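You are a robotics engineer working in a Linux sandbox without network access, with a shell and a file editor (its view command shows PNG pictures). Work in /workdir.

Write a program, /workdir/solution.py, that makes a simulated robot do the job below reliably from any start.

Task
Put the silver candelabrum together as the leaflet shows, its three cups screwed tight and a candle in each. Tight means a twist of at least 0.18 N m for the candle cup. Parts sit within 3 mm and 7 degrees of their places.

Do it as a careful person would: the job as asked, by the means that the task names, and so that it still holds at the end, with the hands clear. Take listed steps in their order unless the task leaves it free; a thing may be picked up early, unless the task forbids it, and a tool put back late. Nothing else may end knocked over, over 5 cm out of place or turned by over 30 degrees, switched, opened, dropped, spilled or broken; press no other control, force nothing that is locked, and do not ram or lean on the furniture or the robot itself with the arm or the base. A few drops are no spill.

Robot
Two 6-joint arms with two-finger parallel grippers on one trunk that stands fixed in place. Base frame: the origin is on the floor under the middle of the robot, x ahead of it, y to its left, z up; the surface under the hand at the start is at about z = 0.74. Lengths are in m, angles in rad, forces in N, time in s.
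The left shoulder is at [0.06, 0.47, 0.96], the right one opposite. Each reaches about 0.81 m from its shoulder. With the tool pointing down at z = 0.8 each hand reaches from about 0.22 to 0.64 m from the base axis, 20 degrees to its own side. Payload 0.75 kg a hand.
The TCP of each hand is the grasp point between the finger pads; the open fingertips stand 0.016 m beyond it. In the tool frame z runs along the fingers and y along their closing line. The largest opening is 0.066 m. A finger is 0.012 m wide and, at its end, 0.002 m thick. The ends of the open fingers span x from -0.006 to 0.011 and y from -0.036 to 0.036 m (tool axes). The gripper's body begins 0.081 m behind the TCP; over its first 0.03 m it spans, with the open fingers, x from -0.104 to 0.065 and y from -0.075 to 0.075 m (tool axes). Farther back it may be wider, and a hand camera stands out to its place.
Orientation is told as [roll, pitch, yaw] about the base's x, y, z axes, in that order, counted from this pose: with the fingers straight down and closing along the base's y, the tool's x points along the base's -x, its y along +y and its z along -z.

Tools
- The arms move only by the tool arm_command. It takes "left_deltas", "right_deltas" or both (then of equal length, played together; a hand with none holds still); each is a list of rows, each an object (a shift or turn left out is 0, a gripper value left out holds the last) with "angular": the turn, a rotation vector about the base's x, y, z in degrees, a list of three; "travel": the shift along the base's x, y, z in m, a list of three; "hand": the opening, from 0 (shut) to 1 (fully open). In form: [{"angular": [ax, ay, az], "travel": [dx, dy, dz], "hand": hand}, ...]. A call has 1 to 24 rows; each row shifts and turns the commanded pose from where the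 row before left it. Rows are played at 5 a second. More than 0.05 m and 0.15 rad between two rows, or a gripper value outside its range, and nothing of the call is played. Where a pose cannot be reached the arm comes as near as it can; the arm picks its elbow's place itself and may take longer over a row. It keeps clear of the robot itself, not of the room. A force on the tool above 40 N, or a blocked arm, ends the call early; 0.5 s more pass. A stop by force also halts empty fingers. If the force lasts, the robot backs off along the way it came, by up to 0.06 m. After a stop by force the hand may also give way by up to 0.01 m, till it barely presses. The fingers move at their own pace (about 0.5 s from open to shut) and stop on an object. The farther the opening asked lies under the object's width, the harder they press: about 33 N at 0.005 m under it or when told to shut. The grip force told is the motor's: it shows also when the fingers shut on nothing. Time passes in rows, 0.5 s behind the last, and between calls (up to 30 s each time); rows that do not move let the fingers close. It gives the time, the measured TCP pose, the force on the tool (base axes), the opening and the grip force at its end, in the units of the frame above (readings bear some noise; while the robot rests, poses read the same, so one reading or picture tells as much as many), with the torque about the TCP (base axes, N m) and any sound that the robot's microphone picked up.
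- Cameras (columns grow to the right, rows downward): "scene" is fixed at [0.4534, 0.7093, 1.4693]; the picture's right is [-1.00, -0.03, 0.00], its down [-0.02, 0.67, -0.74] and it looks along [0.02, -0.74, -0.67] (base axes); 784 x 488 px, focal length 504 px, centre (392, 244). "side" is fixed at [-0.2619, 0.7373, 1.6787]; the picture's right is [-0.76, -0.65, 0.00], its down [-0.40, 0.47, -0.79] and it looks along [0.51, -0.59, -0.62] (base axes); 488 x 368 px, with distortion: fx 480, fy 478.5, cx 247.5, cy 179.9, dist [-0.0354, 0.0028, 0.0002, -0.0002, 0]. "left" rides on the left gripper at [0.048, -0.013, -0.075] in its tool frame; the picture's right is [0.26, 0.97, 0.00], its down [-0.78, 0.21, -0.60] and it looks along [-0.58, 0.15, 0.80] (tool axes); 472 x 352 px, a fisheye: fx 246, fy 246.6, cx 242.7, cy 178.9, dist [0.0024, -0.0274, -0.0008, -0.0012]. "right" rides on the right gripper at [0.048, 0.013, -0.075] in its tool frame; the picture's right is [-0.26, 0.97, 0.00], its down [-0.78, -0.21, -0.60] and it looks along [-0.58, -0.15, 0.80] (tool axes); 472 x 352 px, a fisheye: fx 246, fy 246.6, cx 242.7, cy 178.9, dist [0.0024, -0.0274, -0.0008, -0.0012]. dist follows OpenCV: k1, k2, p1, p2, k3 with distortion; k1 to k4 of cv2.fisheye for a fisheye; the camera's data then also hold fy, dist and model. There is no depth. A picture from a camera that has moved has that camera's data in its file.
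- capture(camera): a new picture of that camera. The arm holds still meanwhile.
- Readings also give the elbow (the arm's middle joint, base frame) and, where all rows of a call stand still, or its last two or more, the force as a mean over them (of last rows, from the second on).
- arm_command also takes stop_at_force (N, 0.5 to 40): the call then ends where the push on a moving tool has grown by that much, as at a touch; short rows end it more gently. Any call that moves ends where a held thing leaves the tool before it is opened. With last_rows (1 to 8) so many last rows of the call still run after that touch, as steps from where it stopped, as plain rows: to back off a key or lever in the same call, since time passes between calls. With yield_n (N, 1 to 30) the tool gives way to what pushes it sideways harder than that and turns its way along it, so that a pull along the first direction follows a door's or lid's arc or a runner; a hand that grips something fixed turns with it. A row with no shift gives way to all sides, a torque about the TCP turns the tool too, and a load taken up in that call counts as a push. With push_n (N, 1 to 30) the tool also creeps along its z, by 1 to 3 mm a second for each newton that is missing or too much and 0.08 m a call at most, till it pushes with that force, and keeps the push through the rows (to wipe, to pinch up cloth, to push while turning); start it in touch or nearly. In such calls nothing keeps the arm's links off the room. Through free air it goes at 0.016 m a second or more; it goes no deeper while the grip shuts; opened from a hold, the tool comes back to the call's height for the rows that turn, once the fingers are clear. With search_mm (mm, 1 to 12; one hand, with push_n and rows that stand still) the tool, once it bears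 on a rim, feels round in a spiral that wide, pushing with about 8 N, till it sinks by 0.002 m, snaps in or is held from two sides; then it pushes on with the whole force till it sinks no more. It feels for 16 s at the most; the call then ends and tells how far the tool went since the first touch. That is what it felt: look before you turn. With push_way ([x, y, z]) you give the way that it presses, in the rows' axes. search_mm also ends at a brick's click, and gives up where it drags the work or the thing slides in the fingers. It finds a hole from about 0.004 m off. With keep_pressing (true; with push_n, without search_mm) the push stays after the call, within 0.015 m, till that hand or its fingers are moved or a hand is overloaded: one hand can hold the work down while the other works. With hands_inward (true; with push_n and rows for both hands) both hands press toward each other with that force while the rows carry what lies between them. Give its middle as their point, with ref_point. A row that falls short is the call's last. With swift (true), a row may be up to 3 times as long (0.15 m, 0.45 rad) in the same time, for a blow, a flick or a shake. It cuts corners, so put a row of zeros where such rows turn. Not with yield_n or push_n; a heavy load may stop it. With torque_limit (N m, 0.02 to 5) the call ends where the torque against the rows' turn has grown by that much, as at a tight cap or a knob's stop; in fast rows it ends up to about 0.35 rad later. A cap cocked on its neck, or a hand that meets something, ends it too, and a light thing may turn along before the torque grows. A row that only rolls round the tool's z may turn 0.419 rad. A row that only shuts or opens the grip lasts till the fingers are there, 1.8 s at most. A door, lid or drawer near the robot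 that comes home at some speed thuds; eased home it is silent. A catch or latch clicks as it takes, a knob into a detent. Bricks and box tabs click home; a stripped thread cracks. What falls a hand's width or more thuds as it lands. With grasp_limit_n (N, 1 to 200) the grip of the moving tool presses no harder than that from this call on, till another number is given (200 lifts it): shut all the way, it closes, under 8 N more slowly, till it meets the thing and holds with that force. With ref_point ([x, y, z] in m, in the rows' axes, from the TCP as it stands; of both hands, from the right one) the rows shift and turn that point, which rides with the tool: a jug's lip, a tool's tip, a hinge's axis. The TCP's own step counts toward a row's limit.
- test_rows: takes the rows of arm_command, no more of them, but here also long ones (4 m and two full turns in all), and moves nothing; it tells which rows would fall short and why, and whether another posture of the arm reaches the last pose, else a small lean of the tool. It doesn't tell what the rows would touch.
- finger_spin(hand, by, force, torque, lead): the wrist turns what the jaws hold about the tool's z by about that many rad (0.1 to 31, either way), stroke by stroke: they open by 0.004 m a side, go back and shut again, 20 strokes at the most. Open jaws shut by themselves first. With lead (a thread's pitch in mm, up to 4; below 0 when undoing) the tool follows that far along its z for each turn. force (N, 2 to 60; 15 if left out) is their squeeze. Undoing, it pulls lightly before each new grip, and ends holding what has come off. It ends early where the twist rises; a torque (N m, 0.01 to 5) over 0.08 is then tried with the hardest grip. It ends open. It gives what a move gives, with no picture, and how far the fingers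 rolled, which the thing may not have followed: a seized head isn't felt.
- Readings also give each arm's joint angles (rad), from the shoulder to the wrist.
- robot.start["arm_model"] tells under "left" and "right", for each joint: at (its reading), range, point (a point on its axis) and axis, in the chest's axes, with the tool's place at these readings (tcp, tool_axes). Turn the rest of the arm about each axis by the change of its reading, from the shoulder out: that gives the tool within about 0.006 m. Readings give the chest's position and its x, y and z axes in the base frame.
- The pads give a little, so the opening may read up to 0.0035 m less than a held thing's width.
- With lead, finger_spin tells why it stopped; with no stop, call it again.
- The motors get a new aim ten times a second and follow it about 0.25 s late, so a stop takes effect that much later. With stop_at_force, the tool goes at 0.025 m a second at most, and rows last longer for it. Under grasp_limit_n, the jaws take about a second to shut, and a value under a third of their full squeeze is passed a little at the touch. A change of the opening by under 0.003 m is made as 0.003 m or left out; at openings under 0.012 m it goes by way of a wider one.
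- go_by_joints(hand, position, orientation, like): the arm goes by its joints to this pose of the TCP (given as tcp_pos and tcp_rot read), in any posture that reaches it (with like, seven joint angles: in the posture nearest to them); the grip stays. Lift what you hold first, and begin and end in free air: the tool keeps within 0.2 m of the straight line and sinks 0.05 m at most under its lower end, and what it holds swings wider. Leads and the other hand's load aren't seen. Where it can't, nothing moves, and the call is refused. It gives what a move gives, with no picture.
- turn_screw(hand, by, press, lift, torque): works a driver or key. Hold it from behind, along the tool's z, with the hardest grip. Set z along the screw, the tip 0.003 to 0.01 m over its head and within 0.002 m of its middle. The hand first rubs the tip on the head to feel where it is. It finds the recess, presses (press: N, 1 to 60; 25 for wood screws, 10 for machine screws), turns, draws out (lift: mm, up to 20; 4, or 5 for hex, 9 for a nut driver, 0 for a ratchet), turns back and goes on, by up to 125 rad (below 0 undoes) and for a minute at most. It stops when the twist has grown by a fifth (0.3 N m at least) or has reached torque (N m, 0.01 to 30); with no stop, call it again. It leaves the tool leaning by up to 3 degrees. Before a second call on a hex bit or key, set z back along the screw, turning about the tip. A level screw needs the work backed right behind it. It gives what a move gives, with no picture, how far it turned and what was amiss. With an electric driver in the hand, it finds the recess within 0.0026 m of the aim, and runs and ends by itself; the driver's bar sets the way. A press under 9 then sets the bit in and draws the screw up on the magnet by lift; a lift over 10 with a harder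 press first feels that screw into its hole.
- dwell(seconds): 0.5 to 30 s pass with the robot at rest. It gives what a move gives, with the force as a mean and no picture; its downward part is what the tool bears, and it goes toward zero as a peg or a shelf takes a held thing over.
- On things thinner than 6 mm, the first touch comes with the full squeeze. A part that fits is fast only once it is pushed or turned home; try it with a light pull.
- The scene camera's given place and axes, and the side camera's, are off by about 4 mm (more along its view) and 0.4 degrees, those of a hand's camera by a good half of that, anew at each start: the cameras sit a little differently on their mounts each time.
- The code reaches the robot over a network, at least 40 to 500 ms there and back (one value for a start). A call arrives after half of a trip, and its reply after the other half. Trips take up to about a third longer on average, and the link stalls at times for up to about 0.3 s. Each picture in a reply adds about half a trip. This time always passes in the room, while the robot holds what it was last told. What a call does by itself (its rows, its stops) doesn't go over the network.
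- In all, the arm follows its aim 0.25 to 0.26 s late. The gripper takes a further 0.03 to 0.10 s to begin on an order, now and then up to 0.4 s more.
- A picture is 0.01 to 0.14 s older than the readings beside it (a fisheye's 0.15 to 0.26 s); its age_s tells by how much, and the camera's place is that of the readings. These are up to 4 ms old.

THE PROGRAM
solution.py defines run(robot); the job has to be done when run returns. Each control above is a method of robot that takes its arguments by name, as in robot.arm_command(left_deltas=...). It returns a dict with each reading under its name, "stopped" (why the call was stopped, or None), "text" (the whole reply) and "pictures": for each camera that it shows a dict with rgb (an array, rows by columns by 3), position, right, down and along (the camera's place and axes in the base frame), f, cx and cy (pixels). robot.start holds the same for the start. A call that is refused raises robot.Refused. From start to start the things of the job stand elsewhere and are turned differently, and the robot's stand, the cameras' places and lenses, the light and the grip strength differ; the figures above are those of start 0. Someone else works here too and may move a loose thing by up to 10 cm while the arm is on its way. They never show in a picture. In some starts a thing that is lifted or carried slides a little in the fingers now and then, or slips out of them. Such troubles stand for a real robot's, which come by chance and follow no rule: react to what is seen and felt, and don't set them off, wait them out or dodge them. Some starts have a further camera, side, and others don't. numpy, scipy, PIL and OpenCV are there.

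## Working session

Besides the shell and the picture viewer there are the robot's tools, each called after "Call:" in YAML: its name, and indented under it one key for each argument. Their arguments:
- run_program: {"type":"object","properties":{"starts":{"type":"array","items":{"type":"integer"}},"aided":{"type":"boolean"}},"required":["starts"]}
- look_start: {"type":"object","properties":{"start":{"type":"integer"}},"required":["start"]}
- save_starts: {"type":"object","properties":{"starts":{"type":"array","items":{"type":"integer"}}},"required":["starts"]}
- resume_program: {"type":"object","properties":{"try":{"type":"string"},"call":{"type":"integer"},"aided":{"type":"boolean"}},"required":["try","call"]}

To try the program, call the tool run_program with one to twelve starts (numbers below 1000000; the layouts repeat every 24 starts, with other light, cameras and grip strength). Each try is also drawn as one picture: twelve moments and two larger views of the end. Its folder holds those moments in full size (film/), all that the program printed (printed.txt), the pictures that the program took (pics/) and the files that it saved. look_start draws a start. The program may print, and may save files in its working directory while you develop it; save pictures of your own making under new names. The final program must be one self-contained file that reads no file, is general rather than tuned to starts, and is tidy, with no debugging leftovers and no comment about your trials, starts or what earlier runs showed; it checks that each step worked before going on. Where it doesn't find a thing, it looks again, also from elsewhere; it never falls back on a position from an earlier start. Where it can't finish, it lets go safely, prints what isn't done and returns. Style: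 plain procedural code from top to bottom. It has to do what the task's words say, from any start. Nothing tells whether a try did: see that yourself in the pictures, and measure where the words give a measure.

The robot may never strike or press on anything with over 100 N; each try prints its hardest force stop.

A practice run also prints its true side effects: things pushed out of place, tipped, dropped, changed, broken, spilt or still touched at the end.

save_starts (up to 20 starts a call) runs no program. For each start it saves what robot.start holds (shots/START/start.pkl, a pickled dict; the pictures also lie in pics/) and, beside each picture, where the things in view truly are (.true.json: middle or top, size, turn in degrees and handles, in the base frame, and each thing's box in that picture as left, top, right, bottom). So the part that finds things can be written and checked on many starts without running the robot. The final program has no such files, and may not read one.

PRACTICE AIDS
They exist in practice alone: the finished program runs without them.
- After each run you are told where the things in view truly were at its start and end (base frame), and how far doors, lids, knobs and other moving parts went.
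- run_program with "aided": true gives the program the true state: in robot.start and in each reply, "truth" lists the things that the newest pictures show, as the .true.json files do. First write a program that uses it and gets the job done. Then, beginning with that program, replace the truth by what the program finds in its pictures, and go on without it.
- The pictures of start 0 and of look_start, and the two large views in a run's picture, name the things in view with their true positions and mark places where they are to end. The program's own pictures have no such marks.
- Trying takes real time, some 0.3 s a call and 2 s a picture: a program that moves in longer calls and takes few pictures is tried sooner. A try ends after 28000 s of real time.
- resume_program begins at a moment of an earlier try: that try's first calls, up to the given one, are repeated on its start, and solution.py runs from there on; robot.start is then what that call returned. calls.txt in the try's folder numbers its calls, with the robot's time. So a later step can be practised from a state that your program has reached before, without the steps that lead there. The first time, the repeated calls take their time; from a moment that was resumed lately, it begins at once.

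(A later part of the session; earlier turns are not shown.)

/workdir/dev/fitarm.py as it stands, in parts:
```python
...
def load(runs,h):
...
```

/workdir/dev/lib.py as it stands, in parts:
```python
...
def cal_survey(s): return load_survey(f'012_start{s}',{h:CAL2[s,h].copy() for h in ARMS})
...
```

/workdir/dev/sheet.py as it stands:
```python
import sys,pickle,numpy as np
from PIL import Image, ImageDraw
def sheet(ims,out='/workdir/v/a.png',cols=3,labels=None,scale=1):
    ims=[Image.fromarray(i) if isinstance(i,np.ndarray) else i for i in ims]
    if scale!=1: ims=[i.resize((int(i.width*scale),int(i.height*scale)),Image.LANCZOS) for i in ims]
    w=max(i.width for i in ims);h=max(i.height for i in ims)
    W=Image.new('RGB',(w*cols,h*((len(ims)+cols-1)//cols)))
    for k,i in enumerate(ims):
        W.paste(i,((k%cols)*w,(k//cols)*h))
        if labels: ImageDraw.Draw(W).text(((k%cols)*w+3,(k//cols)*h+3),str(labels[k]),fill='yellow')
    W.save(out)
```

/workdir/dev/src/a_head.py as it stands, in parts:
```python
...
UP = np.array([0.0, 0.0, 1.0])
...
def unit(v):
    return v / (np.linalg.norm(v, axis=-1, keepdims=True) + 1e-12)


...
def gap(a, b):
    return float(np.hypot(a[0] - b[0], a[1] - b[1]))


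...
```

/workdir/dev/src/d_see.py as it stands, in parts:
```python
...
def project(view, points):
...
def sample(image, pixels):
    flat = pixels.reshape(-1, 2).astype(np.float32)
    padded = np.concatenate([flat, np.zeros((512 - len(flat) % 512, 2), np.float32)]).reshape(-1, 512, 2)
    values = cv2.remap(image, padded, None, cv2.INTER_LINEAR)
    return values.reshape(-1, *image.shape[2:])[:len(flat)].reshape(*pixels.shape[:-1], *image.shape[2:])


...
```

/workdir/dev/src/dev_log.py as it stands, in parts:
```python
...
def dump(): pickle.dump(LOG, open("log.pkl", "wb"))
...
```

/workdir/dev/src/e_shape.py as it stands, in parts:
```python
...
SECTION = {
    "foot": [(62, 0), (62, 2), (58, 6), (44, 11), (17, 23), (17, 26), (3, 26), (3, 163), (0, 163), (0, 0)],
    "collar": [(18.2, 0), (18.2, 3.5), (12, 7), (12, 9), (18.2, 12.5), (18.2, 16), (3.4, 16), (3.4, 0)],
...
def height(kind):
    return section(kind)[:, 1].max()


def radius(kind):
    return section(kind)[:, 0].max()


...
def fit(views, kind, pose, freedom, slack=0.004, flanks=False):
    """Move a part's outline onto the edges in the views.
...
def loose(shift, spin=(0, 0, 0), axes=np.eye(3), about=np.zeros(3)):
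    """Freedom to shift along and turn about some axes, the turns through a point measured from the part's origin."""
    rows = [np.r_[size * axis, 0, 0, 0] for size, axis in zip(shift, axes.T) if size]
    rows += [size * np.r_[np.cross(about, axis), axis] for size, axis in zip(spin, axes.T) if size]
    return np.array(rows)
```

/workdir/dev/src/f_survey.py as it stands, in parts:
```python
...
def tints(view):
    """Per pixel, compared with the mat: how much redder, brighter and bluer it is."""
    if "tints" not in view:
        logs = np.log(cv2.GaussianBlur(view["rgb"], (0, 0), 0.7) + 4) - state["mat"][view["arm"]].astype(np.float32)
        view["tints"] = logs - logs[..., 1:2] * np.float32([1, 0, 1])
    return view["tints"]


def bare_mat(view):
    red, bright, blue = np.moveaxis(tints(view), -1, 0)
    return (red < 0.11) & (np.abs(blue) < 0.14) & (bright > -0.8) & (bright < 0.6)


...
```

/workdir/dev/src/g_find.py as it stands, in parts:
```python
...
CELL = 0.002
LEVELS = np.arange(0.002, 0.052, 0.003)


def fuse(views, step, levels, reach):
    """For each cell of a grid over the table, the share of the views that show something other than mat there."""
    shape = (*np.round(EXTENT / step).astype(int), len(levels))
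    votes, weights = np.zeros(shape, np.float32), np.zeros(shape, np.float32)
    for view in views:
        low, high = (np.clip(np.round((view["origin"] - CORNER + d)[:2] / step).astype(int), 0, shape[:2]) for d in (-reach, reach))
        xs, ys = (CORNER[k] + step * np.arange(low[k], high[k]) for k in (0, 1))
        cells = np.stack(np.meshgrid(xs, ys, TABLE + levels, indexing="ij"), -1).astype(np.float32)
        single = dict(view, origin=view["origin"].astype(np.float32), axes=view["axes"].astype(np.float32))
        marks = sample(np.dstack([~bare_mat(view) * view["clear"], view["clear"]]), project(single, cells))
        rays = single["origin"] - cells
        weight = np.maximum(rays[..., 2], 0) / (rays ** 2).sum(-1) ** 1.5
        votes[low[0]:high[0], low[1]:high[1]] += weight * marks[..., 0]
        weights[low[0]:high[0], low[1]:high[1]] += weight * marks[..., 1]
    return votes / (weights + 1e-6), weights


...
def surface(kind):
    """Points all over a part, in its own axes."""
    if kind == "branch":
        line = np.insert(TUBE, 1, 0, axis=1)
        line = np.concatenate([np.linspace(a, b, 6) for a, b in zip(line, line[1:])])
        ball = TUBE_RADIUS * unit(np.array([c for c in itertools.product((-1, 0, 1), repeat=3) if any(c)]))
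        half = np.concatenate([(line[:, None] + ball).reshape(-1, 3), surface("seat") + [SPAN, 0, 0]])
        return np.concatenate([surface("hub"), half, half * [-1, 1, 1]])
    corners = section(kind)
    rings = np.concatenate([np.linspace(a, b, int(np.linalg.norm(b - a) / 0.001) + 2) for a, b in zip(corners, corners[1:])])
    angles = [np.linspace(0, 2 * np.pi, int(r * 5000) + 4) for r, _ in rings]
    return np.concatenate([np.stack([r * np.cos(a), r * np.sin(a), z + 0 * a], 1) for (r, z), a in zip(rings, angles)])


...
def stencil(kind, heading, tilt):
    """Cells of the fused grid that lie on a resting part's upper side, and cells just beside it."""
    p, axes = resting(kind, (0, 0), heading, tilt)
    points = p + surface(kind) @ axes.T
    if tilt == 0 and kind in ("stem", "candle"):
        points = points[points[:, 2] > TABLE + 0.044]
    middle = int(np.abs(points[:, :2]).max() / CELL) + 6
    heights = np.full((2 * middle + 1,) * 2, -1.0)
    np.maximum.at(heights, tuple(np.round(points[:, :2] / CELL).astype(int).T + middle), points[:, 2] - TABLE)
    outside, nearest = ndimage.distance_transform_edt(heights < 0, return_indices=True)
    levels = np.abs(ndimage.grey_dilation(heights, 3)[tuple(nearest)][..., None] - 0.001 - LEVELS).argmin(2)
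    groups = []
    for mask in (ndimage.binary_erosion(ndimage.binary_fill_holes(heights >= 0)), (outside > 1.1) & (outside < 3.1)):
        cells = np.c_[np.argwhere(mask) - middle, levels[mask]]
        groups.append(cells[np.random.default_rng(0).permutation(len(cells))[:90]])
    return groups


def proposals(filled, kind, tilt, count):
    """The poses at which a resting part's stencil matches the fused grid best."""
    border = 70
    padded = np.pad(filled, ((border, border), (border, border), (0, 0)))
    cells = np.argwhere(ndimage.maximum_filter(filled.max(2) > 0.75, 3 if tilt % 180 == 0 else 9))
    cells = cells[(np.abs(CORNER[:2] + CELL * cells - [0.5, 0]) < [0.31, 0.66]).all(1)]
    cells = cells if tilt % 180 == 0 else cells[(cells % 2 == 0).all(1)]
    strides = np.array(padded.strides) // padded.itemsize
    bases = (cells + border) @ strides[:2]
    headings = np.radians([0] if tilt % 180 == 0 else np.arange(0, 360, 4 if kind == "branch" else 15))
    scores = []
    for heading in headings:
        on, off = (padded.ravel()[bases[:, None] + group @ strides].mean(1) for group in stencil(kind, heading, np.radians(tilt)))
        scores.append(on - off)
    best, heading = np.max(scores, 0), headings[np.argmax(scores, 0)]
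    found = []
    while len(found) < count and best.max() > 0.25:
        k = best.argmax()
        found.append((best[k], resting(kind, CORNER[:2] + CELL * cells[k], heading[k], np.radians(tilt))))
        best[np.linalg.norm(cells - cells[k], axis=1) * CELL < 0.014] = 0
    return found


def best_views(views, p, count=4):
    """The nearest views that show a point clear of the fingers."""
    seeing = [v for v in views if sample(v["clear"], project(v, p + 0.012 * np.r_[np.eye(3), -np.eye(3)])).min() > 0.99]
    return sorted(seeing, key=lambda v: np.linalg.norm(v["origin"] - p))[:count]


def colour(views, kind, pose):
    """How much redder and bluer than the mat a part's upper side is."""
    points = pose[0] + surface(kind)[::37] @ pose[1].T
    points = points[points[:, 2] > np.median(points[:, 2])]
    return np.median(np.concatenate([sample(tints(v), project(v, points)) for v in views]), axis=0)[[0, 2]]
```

View /workdir/v/a.png

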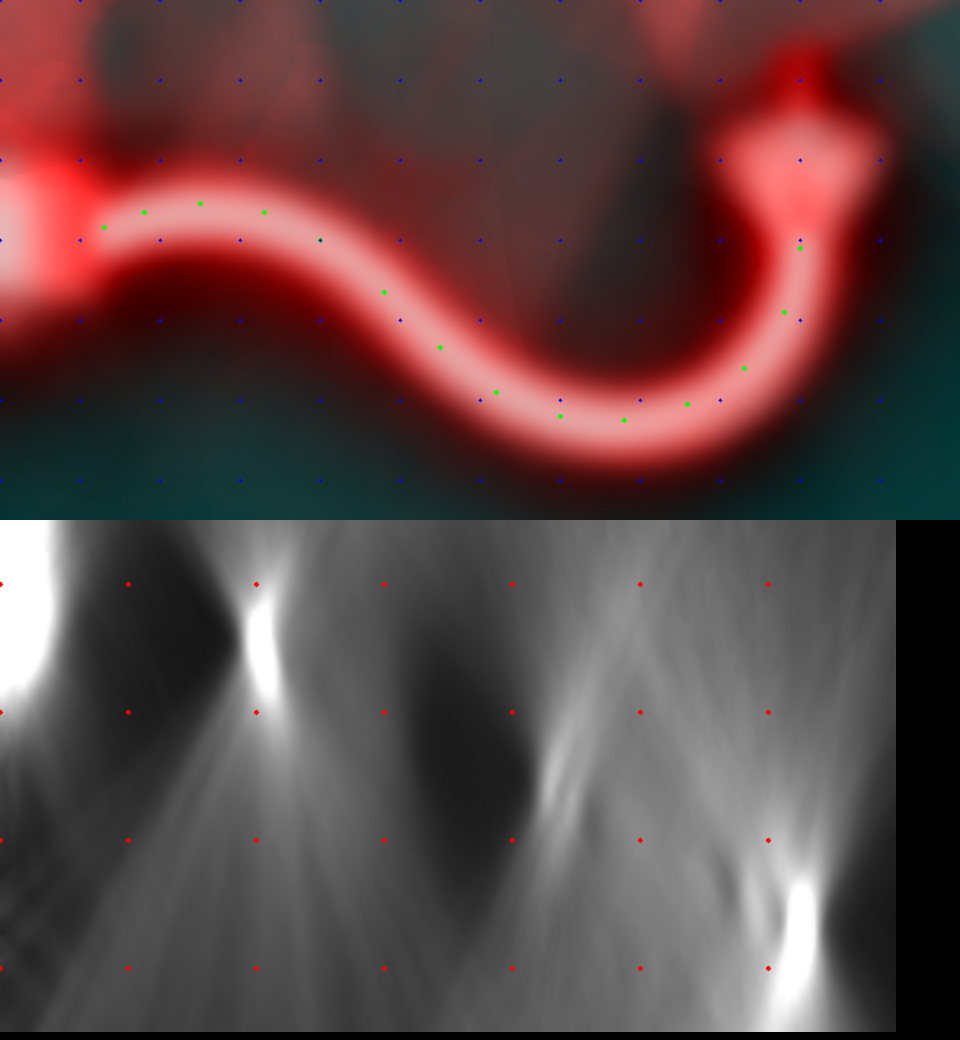

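```bash
cd /workdir; python3 - <<'E'
p='/workdir/dev/src/e_shape.py'; s=open(p).read()
s=s.replace('"foot": [(62, 0), (62, 2), (58, 6), (44, 11), (17, 23), (17, 26), (3, 26), (3, 163), (0, 163), (0, 0)],','"foot": [(62.3, 0), (62.3, 3), (57, 7), (43, 14), (20.3, 23), (20.3, 26), (3, 26), (3, 163.5), (0, 163.5), (0, 0)],')
a=s.index('TUBE = '); b=s.index('TUBE_RADIUS')
s=s[:a]+'''TUBE = np.array([(13, 2), (18, 2.9), (25, 3.5), (33, 2.3), (40, -0.8), (48, -6.2), (55.6, -12.8), (62.5, -18), (70, -21.6),
                 (78, -22.9), (86.3, -21.2), (93.3, -16.3), (98.2, -9), (100, -1)]) / 1000
'''+s[b:]
open(p,'w').write(s)
p='/workdir/dev/src/g_find.py'; s=open(p).read()
s=s.replace('''def fuse(views, step, levels, reach):
    """For each cell of a grid over the table, the share of the views that show something other than mat there."""''','''def not_mat(view):
    return ~bare_mat(view)


def wax(view):
    return tints(view)[..., 0] > 0.6


def fuse(views, shows, step, levels, reach):
    """For each cell of a grid over the table, the share of the views that show a certain colour there."""''')
s=s.replace("~bare_mat(view) * view","shows(view) * view").replace("return votes / (weights + 1e-6), weights","return votes / (weights + 1e-6), weights > 0")
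s=s.replace("LEVELS = np.arange(0.002, 0.052, 0.003)\n",'''LEVELS = np.arange(0.002, 0.052, 0.003)
# The tilts of its axis, in degrees, at which each part can come to rest.
RESTS = {"foot": (0,), "collar": (0, 90), "stem": (0, 100, 180), "knop": (0, 90), "branch": (90, 35, 70, 110, 145),
         "riser": (0, 90), "pan": (0, 180), "cup": (0, 86, 180), "nozzle": (0, 68, 180), "candle": (0, 90)}
GILT = ("knop", "nozzle")
''')
s=s.replace("best.max() > 0.25","best.max() > 0.2")
s=s[:s.index("def colour(")]+'''def colour_fits(views, part):
    points = part["p"] + surface(part["kind"])[::37] @ part["axes"].T
    points = points[points[:, 2] > np.median(points[:, 2])]
    red, _, blue = np.median(np.concatenate([sample(tints(v), project(v, points)) for v in views]), axis=0)
    if part["kind"] == "candle":
        return red > 0.5
    return red < 0.5 and (blue < -0.02 if part["kind"] in GILT else blue > -0.06)


def upright(part):
    return part["axes"][2, 2] > 0.98 and part["kind"] != "branch"


def middle(part):
    return part["p"] + part["axes"][:, 2] * {"branch": 0, "foot": 0.015}.get(part["kind"], height(part["kind"]) / 2)


def refit(views, part, slack=0.004):
    """Fit a part that rests on the table. Returns it with the share of its outline that the views confirm."""
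    kind, centre = part["kind"], middle(part) - part["p"]
    if abs(part["axes"][2, 2]) > 0.98 and kind != "branch":
        freedom = loose([0.003, 0.003, 0.0005])
    elif kind == "branch":
        freedom = loose([0.003, 0.003, 0.002], [0.1, 0.03, 0.03], part["axes"])
    else:
        across = unit(np.cross(UP, part["axes"][:, 2]))
        freedom = loose([0.003, 0.003, 0.0007], [0, 0.06, 0.15], np.c_[np.cross(across, UP), across, UP], centre)
    (p, axes), share, count = fit(views, kind, (part["p"], part["axes"]), freedom, slack,
                                  kind in ("stem", "candle") or not upright(part))
    return dict(part, p=p, axes=axes, share=share if count > 15 else 0.0)


def overlap(a, b):
    """Whether two finds are so close that they have to be the same thing."""
    return gap(middle(a), middle(b)) < 0.6 * sum(radius("hub" if p["kind"] == "branch" else p["kind"]) for p in (a, b))


def find_parts(views, wanted):
    """The best matches on the table for so many parts of each kind; unusual rests are tried only for missing ones."""
    grids = {shows: fuse(views, shows, CELL, LEVELS, 0.33)[0] for shows in (not_mat, wax)}
    finds, chosen = [], []
    for stage in range(5):
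        for kind, count in wanted.items():
            sure = sum(p["kind"] == kind and p["share"] > 0.48 for p in chosen)
            for tilt in RESTS[kind][stage:stage + 1] if sure < count else ():
                tries = 4 if kind in ("foot", "branch") else 12 + 2 * count
                for match, (p, axes) in proposals(grids[wax if kind == "candle" else not_mat], kind, tilt, tries):
                    part = {"kind": kind, "p": p, "axes": axes}
                    near = best_views(views, middle(part), 6 if kind == "branch" else 4)
                    if len(near) > 1:
                        part = refit(near, refit(near, part, 0.005), 0.003)
                        part["merit"] = part["share"] + 0.5 * match - 0.3 * (not colour_fits(near, part))
                        finds.append(part)
        chosen = []
        for part in sorted(finds, key=lambda p: -p["merit"]):
            room = sum(p["kind"] == part["kind"] for p in chosen) < wanted[part["kind"]]
            if room and part["share"] > 0.33 and part["merit"] > 0.62 and not any(overlap(part, p) for p in chosen):
                chosen.append(part)
    return chosen
'''
open(p,'w').write(s)
E
cat > dev/t2.py <<'E'
exec(open('/workdir/dev/lib.py').read())
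import time,os
W={k:3 if k in('pan','cup','nozzle','candle') else 1 for k in RESTS}; R={}
for s in (0,2,6,9,13,17):
    V,T=cal_survey(s); t=time.time(); P=find_parts(V,W); out=[]; R[s]=P
    for p in sorted(P,key=lambda p:p['kind']):
        near=min([t for t in T if p['kind'] in t['name'].split()[-1]],key=lambda t:gap(t['centre'],p['p'])); d=gap(near['centre'],p['p'])
        out.append('%s%s:%.2f/%.2f'%(p['kind'][:3],'' if d<.009 else '(%.2f,%.2f)'%tuple(p['p'][:2]),p['share'],p['merit'])+('' if upright(p) else ' t%.0f'%np.degrees(np.arccos(p['axes'][2,2]))))
    print(s,len(P),'%.0fs'%(time.time()-t),' '.join(out))
pickle.dump(R,open('dev/found.pkl','wb'))
E
sed -i 's/def middle(part):/def middle(part):/; s/return part\["p"\] + part\["axes"\]\[:, 2\] \* {"branch": 0, "foot": 0.015}.get(part\["kind"\], height(part\["kind"\]) \/ 2)/kind = part["kind"]\n    return part["p"] + part["axes"][:, 2] * (0 if kind == "branch" else 0.015 if kind == "foot" else height(kind) \/ 2)/' dev/src/g_find.py
sed -i 's/    middle = int(np.abs(points/    half = int(np.abs(points/; s/np.full((2 \* middle + 1,)/np.full((2 * half + 1,)/; s/astype(int).T + middle)/astype(int).T + half)/; s/np.argwhere(mask) - middle/np.argwhere(mask) - half/' dev/src/g_find.py
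python3 dev/t2.py
```

```text
0 18 26s bra:0.41/0.81 t89 can:0.84/1.16 can:0.81/1.11 can:0.83/1.10 col:0.80/1.25 cup:0.85/1.31 cup(0.44,-0.29):0.80/1.22 cup(0.49,-0.15):0.76/1.21 foo:0.64/1.13 kno:0.67/1.11 noz:0.86/1.29 noz:0.85/1.22 noz:0.76/1.20 pan:0.70/1.20 pan:0.60/1.10 pan:0.62/1.04 ris:0.74/1.18 ste:0.70/1.18
2 18 26s bra:0.39/0.72 t80 can:0.84/1.12 can:0.83/1.11 can:0.78/1.07 col:0.72/1.17 cup(0.48,-0.38):0.79/1.25 cup(0.59,-0.22):0.81/1.25 cup:0.78/1.24 foo:0.66/1.15 kno:0.71/1.17 noz:0.79/1.25 noz:0.81/1.24 noz:0.71/1.13 pan:0.69/1.19 pan:0.62/1.12 pan:0.53/1.02 ris:0.79/1.24 ste:0.54/1.00
6 18 27s bra:0.46/0.71 t31 can:0.79/1.10 can:0.77/1.08 can:0.79/1.07 col:0.77/1.24 cup(0.69,-0.12):0.84/1.26 cup:0.85/1.25 cup(0.30,-0.21):0.70/1.06 foo:0.67/1.17 kno:0.84/1.25 noz:0.86/1.25 noz:0.83/1.21 noz:0.69/1.10 pan:0.64/1.13 pan:0.63/1.13 pan:0.57/1.06 ris:0.77/1.19 ste:0.59/0.98
9 18 24s bra:0.40/0.79 t92 can:0.81/1.12 can:0.76/1.06 can:0.76/1.05 col:0.78/1.20 cup:0.81/1.25 cup(0.63,0.01):0.82/1.24 cup(0.42,0.14):0.76/1.24 foo:0.68/1.15 kno:0.82/1.26 noz:0.76/1.20 noz:0.75/1.19 noz:0.79/1.14 pan:0.66/1.15 pan:0.60/1.09 pan:0.59/1.08 ris:0.71/1.15 ste:0.51/0.95
13 18 26s bra:0.40/0.81 t89 can:0.76/1.12 can:0.85/1.11 can:0.82/1.11 col:0.69/1.12 cup:0.83/1.24 cup(0.52,-0.30):0.77/1.22 cup(0.51,-0.04):0.69/1.11 foo:0.67/1.17 kno:0.78/1.21 noz:0.80/1.25 noz:0.81/1.23 noz:0.71/1.15 pan:0.63/1.13 pan:0.60/1.09 pan:0.50/0.99 ris:0.69/1.09 ste:0.58/1.04
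17 18 26s bra:0.44/0.85 t94 can:0.82/1.14 can:0.75/1.12 can:0.80/1.08 col:0.77/1.22 cup(0.66,-0.20):0.86/1.29 cup(0.40,-0.39):0.78/1.23 cup:0.75/1.15 foo:0.73/1.22 kno:0.86/1.28 noz:0.77/1.21 noz:0.77/1.21 noz:0.74/1.11 pan:0.65/1.15 pan:0.55/1.05 pan:0.51/1.00 ris:0.77/1.18 ste:0.68/1.15
```

```bash
cd /workdir; python3 - <<'E'
import json,glob,numpy as np
for s in range(24):
    T={}
    for f in glob.glob(f'shots/{s}/pics/*.true.json'):
        for t in json.load(open(f))['things']: T[t['name'],tuple(t['centre'])]=t
    o=[]
    for k in ('foot','collar','stem','knop','branch','riser','pan','nozzle','candle'):
        c=[t for t in T.values() if t['name'].split()[-1]==k]
        o.append(k[:2]+' '+' '.join('%d,%d'%(t['centre'][0]*100,t['centre'][1]*100)+('/%d/%d'%(t['yaw'],t['tilt']) if k=='branch' else '') for t in c))
    print(s,' | '.join(o))
E
grep -n "branch" dev/e6.py | head -20
```

```text
0 fo 45,-2 | co 46,20 | st 39,10 | kn 61,11 | br 53,32/5/90 | ri 54,12 | pa 29,-10 33,-26 35,-38 | no 32,1 47,-21 49,-40 | ca 52,-30 45,-35 61,0
1 fo 50,23 | co 52,35 | st 34,41 | kn 44,37 | br 56,32/98/90 | ri 38,16 | pa 41,-7 26,-16 43,5 | no 37,31 52,-20 38,-15 | ca 26,-23 28,8 38,-20
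2 fo 55,0 | co 31,1 | st 34,20 | kn 66,12 | br 48,28/107/80 | ri 46,-18 | pa 38,-51 47,-47 35,-13 | no 41,4 70,-30 33,-34 | ca 69,-40 40,-39 38,-26
3 fo 44,4 | co 61,3 | st 33,15 | kn 32,1 | br 58,22/-113/90 | ri 34,41 | pa 53,-40 48,-23 35,-41 | no 44,-7 41,-16 57,-19 | ca 59,-13 61,-2 39,-33
4 fo 50,1 | co 64,16 | st 52,43 | kn 30,15 | br 49,27/26/90 | ri 30,42 | pa 29,-17 38,4 31,-27 | no 48,-24 65,-36 46,-13 | ca 51,-11 33,-7 41,-19
5 fo 49,5 | co 58,16 | st 61,7 | kn 50,21 | br 52,31/-157/90 | ri 35,9 | pa 33,-20 48,-23 56,-12 | no 41,-16 31,3 67,-19 | ca 37,-5 38,0 75,-21
6 fo 44,8 | co 39,54 | st 33,27 | kn 44,25 | br 53,40/89/35 | ri 30,39 | pa 59,2 34,-34 53,-35 | no 30,15 47,-4 43,-24 | ca 58,14 67,-20 53,-6
7 fo 40,15 | co 36,27 | st 42,37 | kn 51,41 | br 66,28/-84/90 | ri 55,13 | pa 35,-29 30,-14 45,-8 | no 68,-31 63,-5 38,-19 | ca 47,-23 54,-10 52,-21
8 fo 52,-3 | co 32,20 | st 45,8 | kn 43,37 | br 59,34/136/90 | ri 30,-4 | pa 38,-7 34,4 31,-24 | no 69,-34 52,-22 37,-35 | ca 59,8 41,-14 54,-32
9 fo 33,-16 | co 32,35 | st 35,29 | kn 48,14 | br 51,42/153/90 | ri 55,24 | pa 32,-33 32,17 58,-32 | no 45,-2 38,0 65,-22 | ca 45,-27 54,-1 59,14
10 fo 48,8 | co 56,18 | st 31,5 | kn 36,18 | br 59,30/-24/90 | ri 62,-4 | pa 42,-5 50,-14 39,-17 | no 45,-38 63,-11 51,-23 | ca 71,-35 70,-25 43,-31
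11 fo 38,-4 | co 36,20 | st 54,6 | kn 32,9 | br 54,26/-122/90 | ri 34,35 | pa 51,-23 30,-34 33,-54 | no 30,-42 51,-32 41,-22 | ca 71,-33 52,-48 63,-22
12 fo 56,11 | co 36,2 | st 53,48 | kn 57,23 | br 55,26/-6/90 | ri 45,0 | pa 35,-28 29,-17 46,-20 | no 40,16 39,-3 64,-4 | ca 55,-2 45,-31 63,-21
13 fo 36,-9 | co 30,20 | st 62,12 | kn 51,34 | br 42,5/143/90 | ri 43,38 | pa 49,-49 45,-22 36,-33 | no 62,3 39,-44 64,-40 | ca 51,-13 63,-12 71,-41
14 fo 53,7 | co 35,37 | st 37,23 | kn 45,29 | br 60,35/91/90 | ri 31,43 | pa 36,0 35,-33 34,-17 | no 46,22 46,-18 70,-22 | ca 60,-29 54,-5 57,24
15 fo 45,-3 | co 46,13 | st 30,37 | kn 53,11 | br 62,36/76/90 | ri 39,12 | pa 31,-12 43,-28 65,-16 | no 44,-20 53,-14 51,-28 | ca 49,-37 65,2 60,-10
16 fo 45,-3 | co 31,6 | st 57,-3 | kn 44,21 | br 62,32/119/90 | ri 38,8 | pa 37,-40 32,-25 49,-46 | no 55,11 32,-4 67,-32 | ca 48,-34 32,-50 52,-23
17 fo 40,-21 | co 43,-1 | st 52,-10 | kn 53,4 | br 54,29/-115/90 | ri 37,13 | pa 32,-51 52,-25 42,-48 | no 32,0 61,3 75,-29 | ca 28,-27 59,-10 55,-18
18 fo 49,0 | co 46,17 | st 37,-8 | kn 42,29 | br 58,31/128/90 | ri 42,23 | pa 60,-4 46,-11 54,-42 | no 32,-38 62,-11 53,-13 | ca 55,14 36,-23 67,-27
19 fo 51,3 | co 24,6 | st 36,-3 | kn 23,17 | br 35,32/38/90 | ri 36,5 | pa 22,-38 21,-30 35,-49 | no 27,-20 37,-33 54,-41 | ca 35,-11 24,-14 33,-25
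20 fo 45,2 | co 60,12 | st 31,12 | kn 32,22 | br 61,25/49/90 | ri 44,34 | pa 59,-40 38,-16 47,-33 | no 59,-3 35,-41 71,-33 | ca 37,-34 35,-5 51,-15
21 fo 58,8 | co 49,19 | st 36,53 | kn 30,44 | br 57,44/-49/90 | ri 48,0 | pa 40,-2 32,13 61,-30 | no 33,25 43,-22 32,-32 | ca 51,-25 56,-14 50,-11
22 fo 42,19 | co 27,12 | st 68,22 | kn 45,36 | br 50,10/88/90 | ri 48,8 | pa 45,-12 35,-19 33,-28 | no 61,-5 61,2 52,-8 | ca 43,5 52,-3 74,-26
23 fo 51,0 | co 40,14 | st 36,5 | kn 35,34 | br 46,40/96/90 | ri 38,-1 | pa 32,-10 40,-17 40,-44 | no 52,16 34,-29 32,-18 | ca 74,-34 30,-1 52,-18
7:    glide(h, spot(p, 0.98), A); show("branch")
11:    snap(h, "down"); snap("right", "down"); show("branch", "foot")
12:    away(h, 0.023); snap("right", "out"); show("branch", "foot")
19:    away(h, 0.04); show("branch", "foot", "riser"); snap("right", "out")
26:    snap(h, "down"); away(h, 0.066); snap(h, "out"); show("branch", "foot", "pan")
```

```bash
cd /workdir; python3 - <<'E'
import pickle
d=pickle.load(open('/workdir/shots/0/start.pkl','rb'))
for j in d['arm_model']['right']['joints'] if 'joints' in d['arm_model']['right'] else [d['arm_model']['right']]: print(j)
E
cat dev/e6.py | head -14
```

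```text
{'at': [0.47979, 0.27262, 0.0, 1.40866, -0.00105, 1.47376, 0.4777], 'range': [[-3.05433, 3.05433], [-1.81514, 1.22173], [0.0, 0.0], [0.03491, 3.10669], [-3.05433, 3.05433], [-1.8326, 2.19911], [-3.05433, 3.05433]], 'point': [[0.06, -0.47, -0.0481], [0.06, -0.47, 0.0], [0.06, -0.47, 0.0], [0.1826, -0.4062, 0.2729], [0.3589, -0.3145, 0.2508], [0.4471, -0.2686, 0.2398], [0.4459, -0.2694, 0.135]], 'axis': [[0.0, 0.0, 1.0], [-0.4615, 0.8871, 0.0], [0.0, 0.0, 0.0], [-0.4615, 0.8871, 0.0], [0.8817, 0.4587, -0.1103], [-0.4616, 0.8871, -0.0011], [-0.0115, -0.0072, -0.9999]], 'slides': [False, False, False, False, False, False, False], 'tcp': [0.4448, -0.2701, 0.0401], 'tool_axes': [[-0.9999, -0.0014, 0.0108], [-0.0015, 1.0, -0.0072], [-0.0108, -0.0072, -0.9999]]}
def main(robot):
    begin(robot, 9)
    F = np.array([0.3667, -0.1098]); h = "left"
    A = attitude(np.radians(-27)); pad = np.array([0.003, 0, 0.0205])
    p = pick(h, (0.510, 0.423), 0.7525, A, 0.032, 200, pad)
    glide(h, spot(p, 0.80), A, 0.008); snap(h, "lifted")
    glide(h, spot(p, 0.98), A); show("branch")
    swing(h, [0.45, 0.2, 1.0], attitude(np.radians(-100), np.radians(45), np.radians(-60)))
    B = attitude(np.radians(-110), np.radians(90), np.radians(-90))
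    thread(h, pad + [0, .009, 0], spot(F, .9035), B, 0.858)
    snap(h, "down"); snap("right", "down"); show("branch", "foot")
    away(h, 0.023); snap("right", "out"); show("branch", "foot")
    swing(h, [0.45, 0.2, 1.0], attitude(np.radians(-100), np.radians(45), np.radians(-60)))
    A = attitude(bearing(h, (.552, .241)), np.radians(35)); gz = 0.013
```

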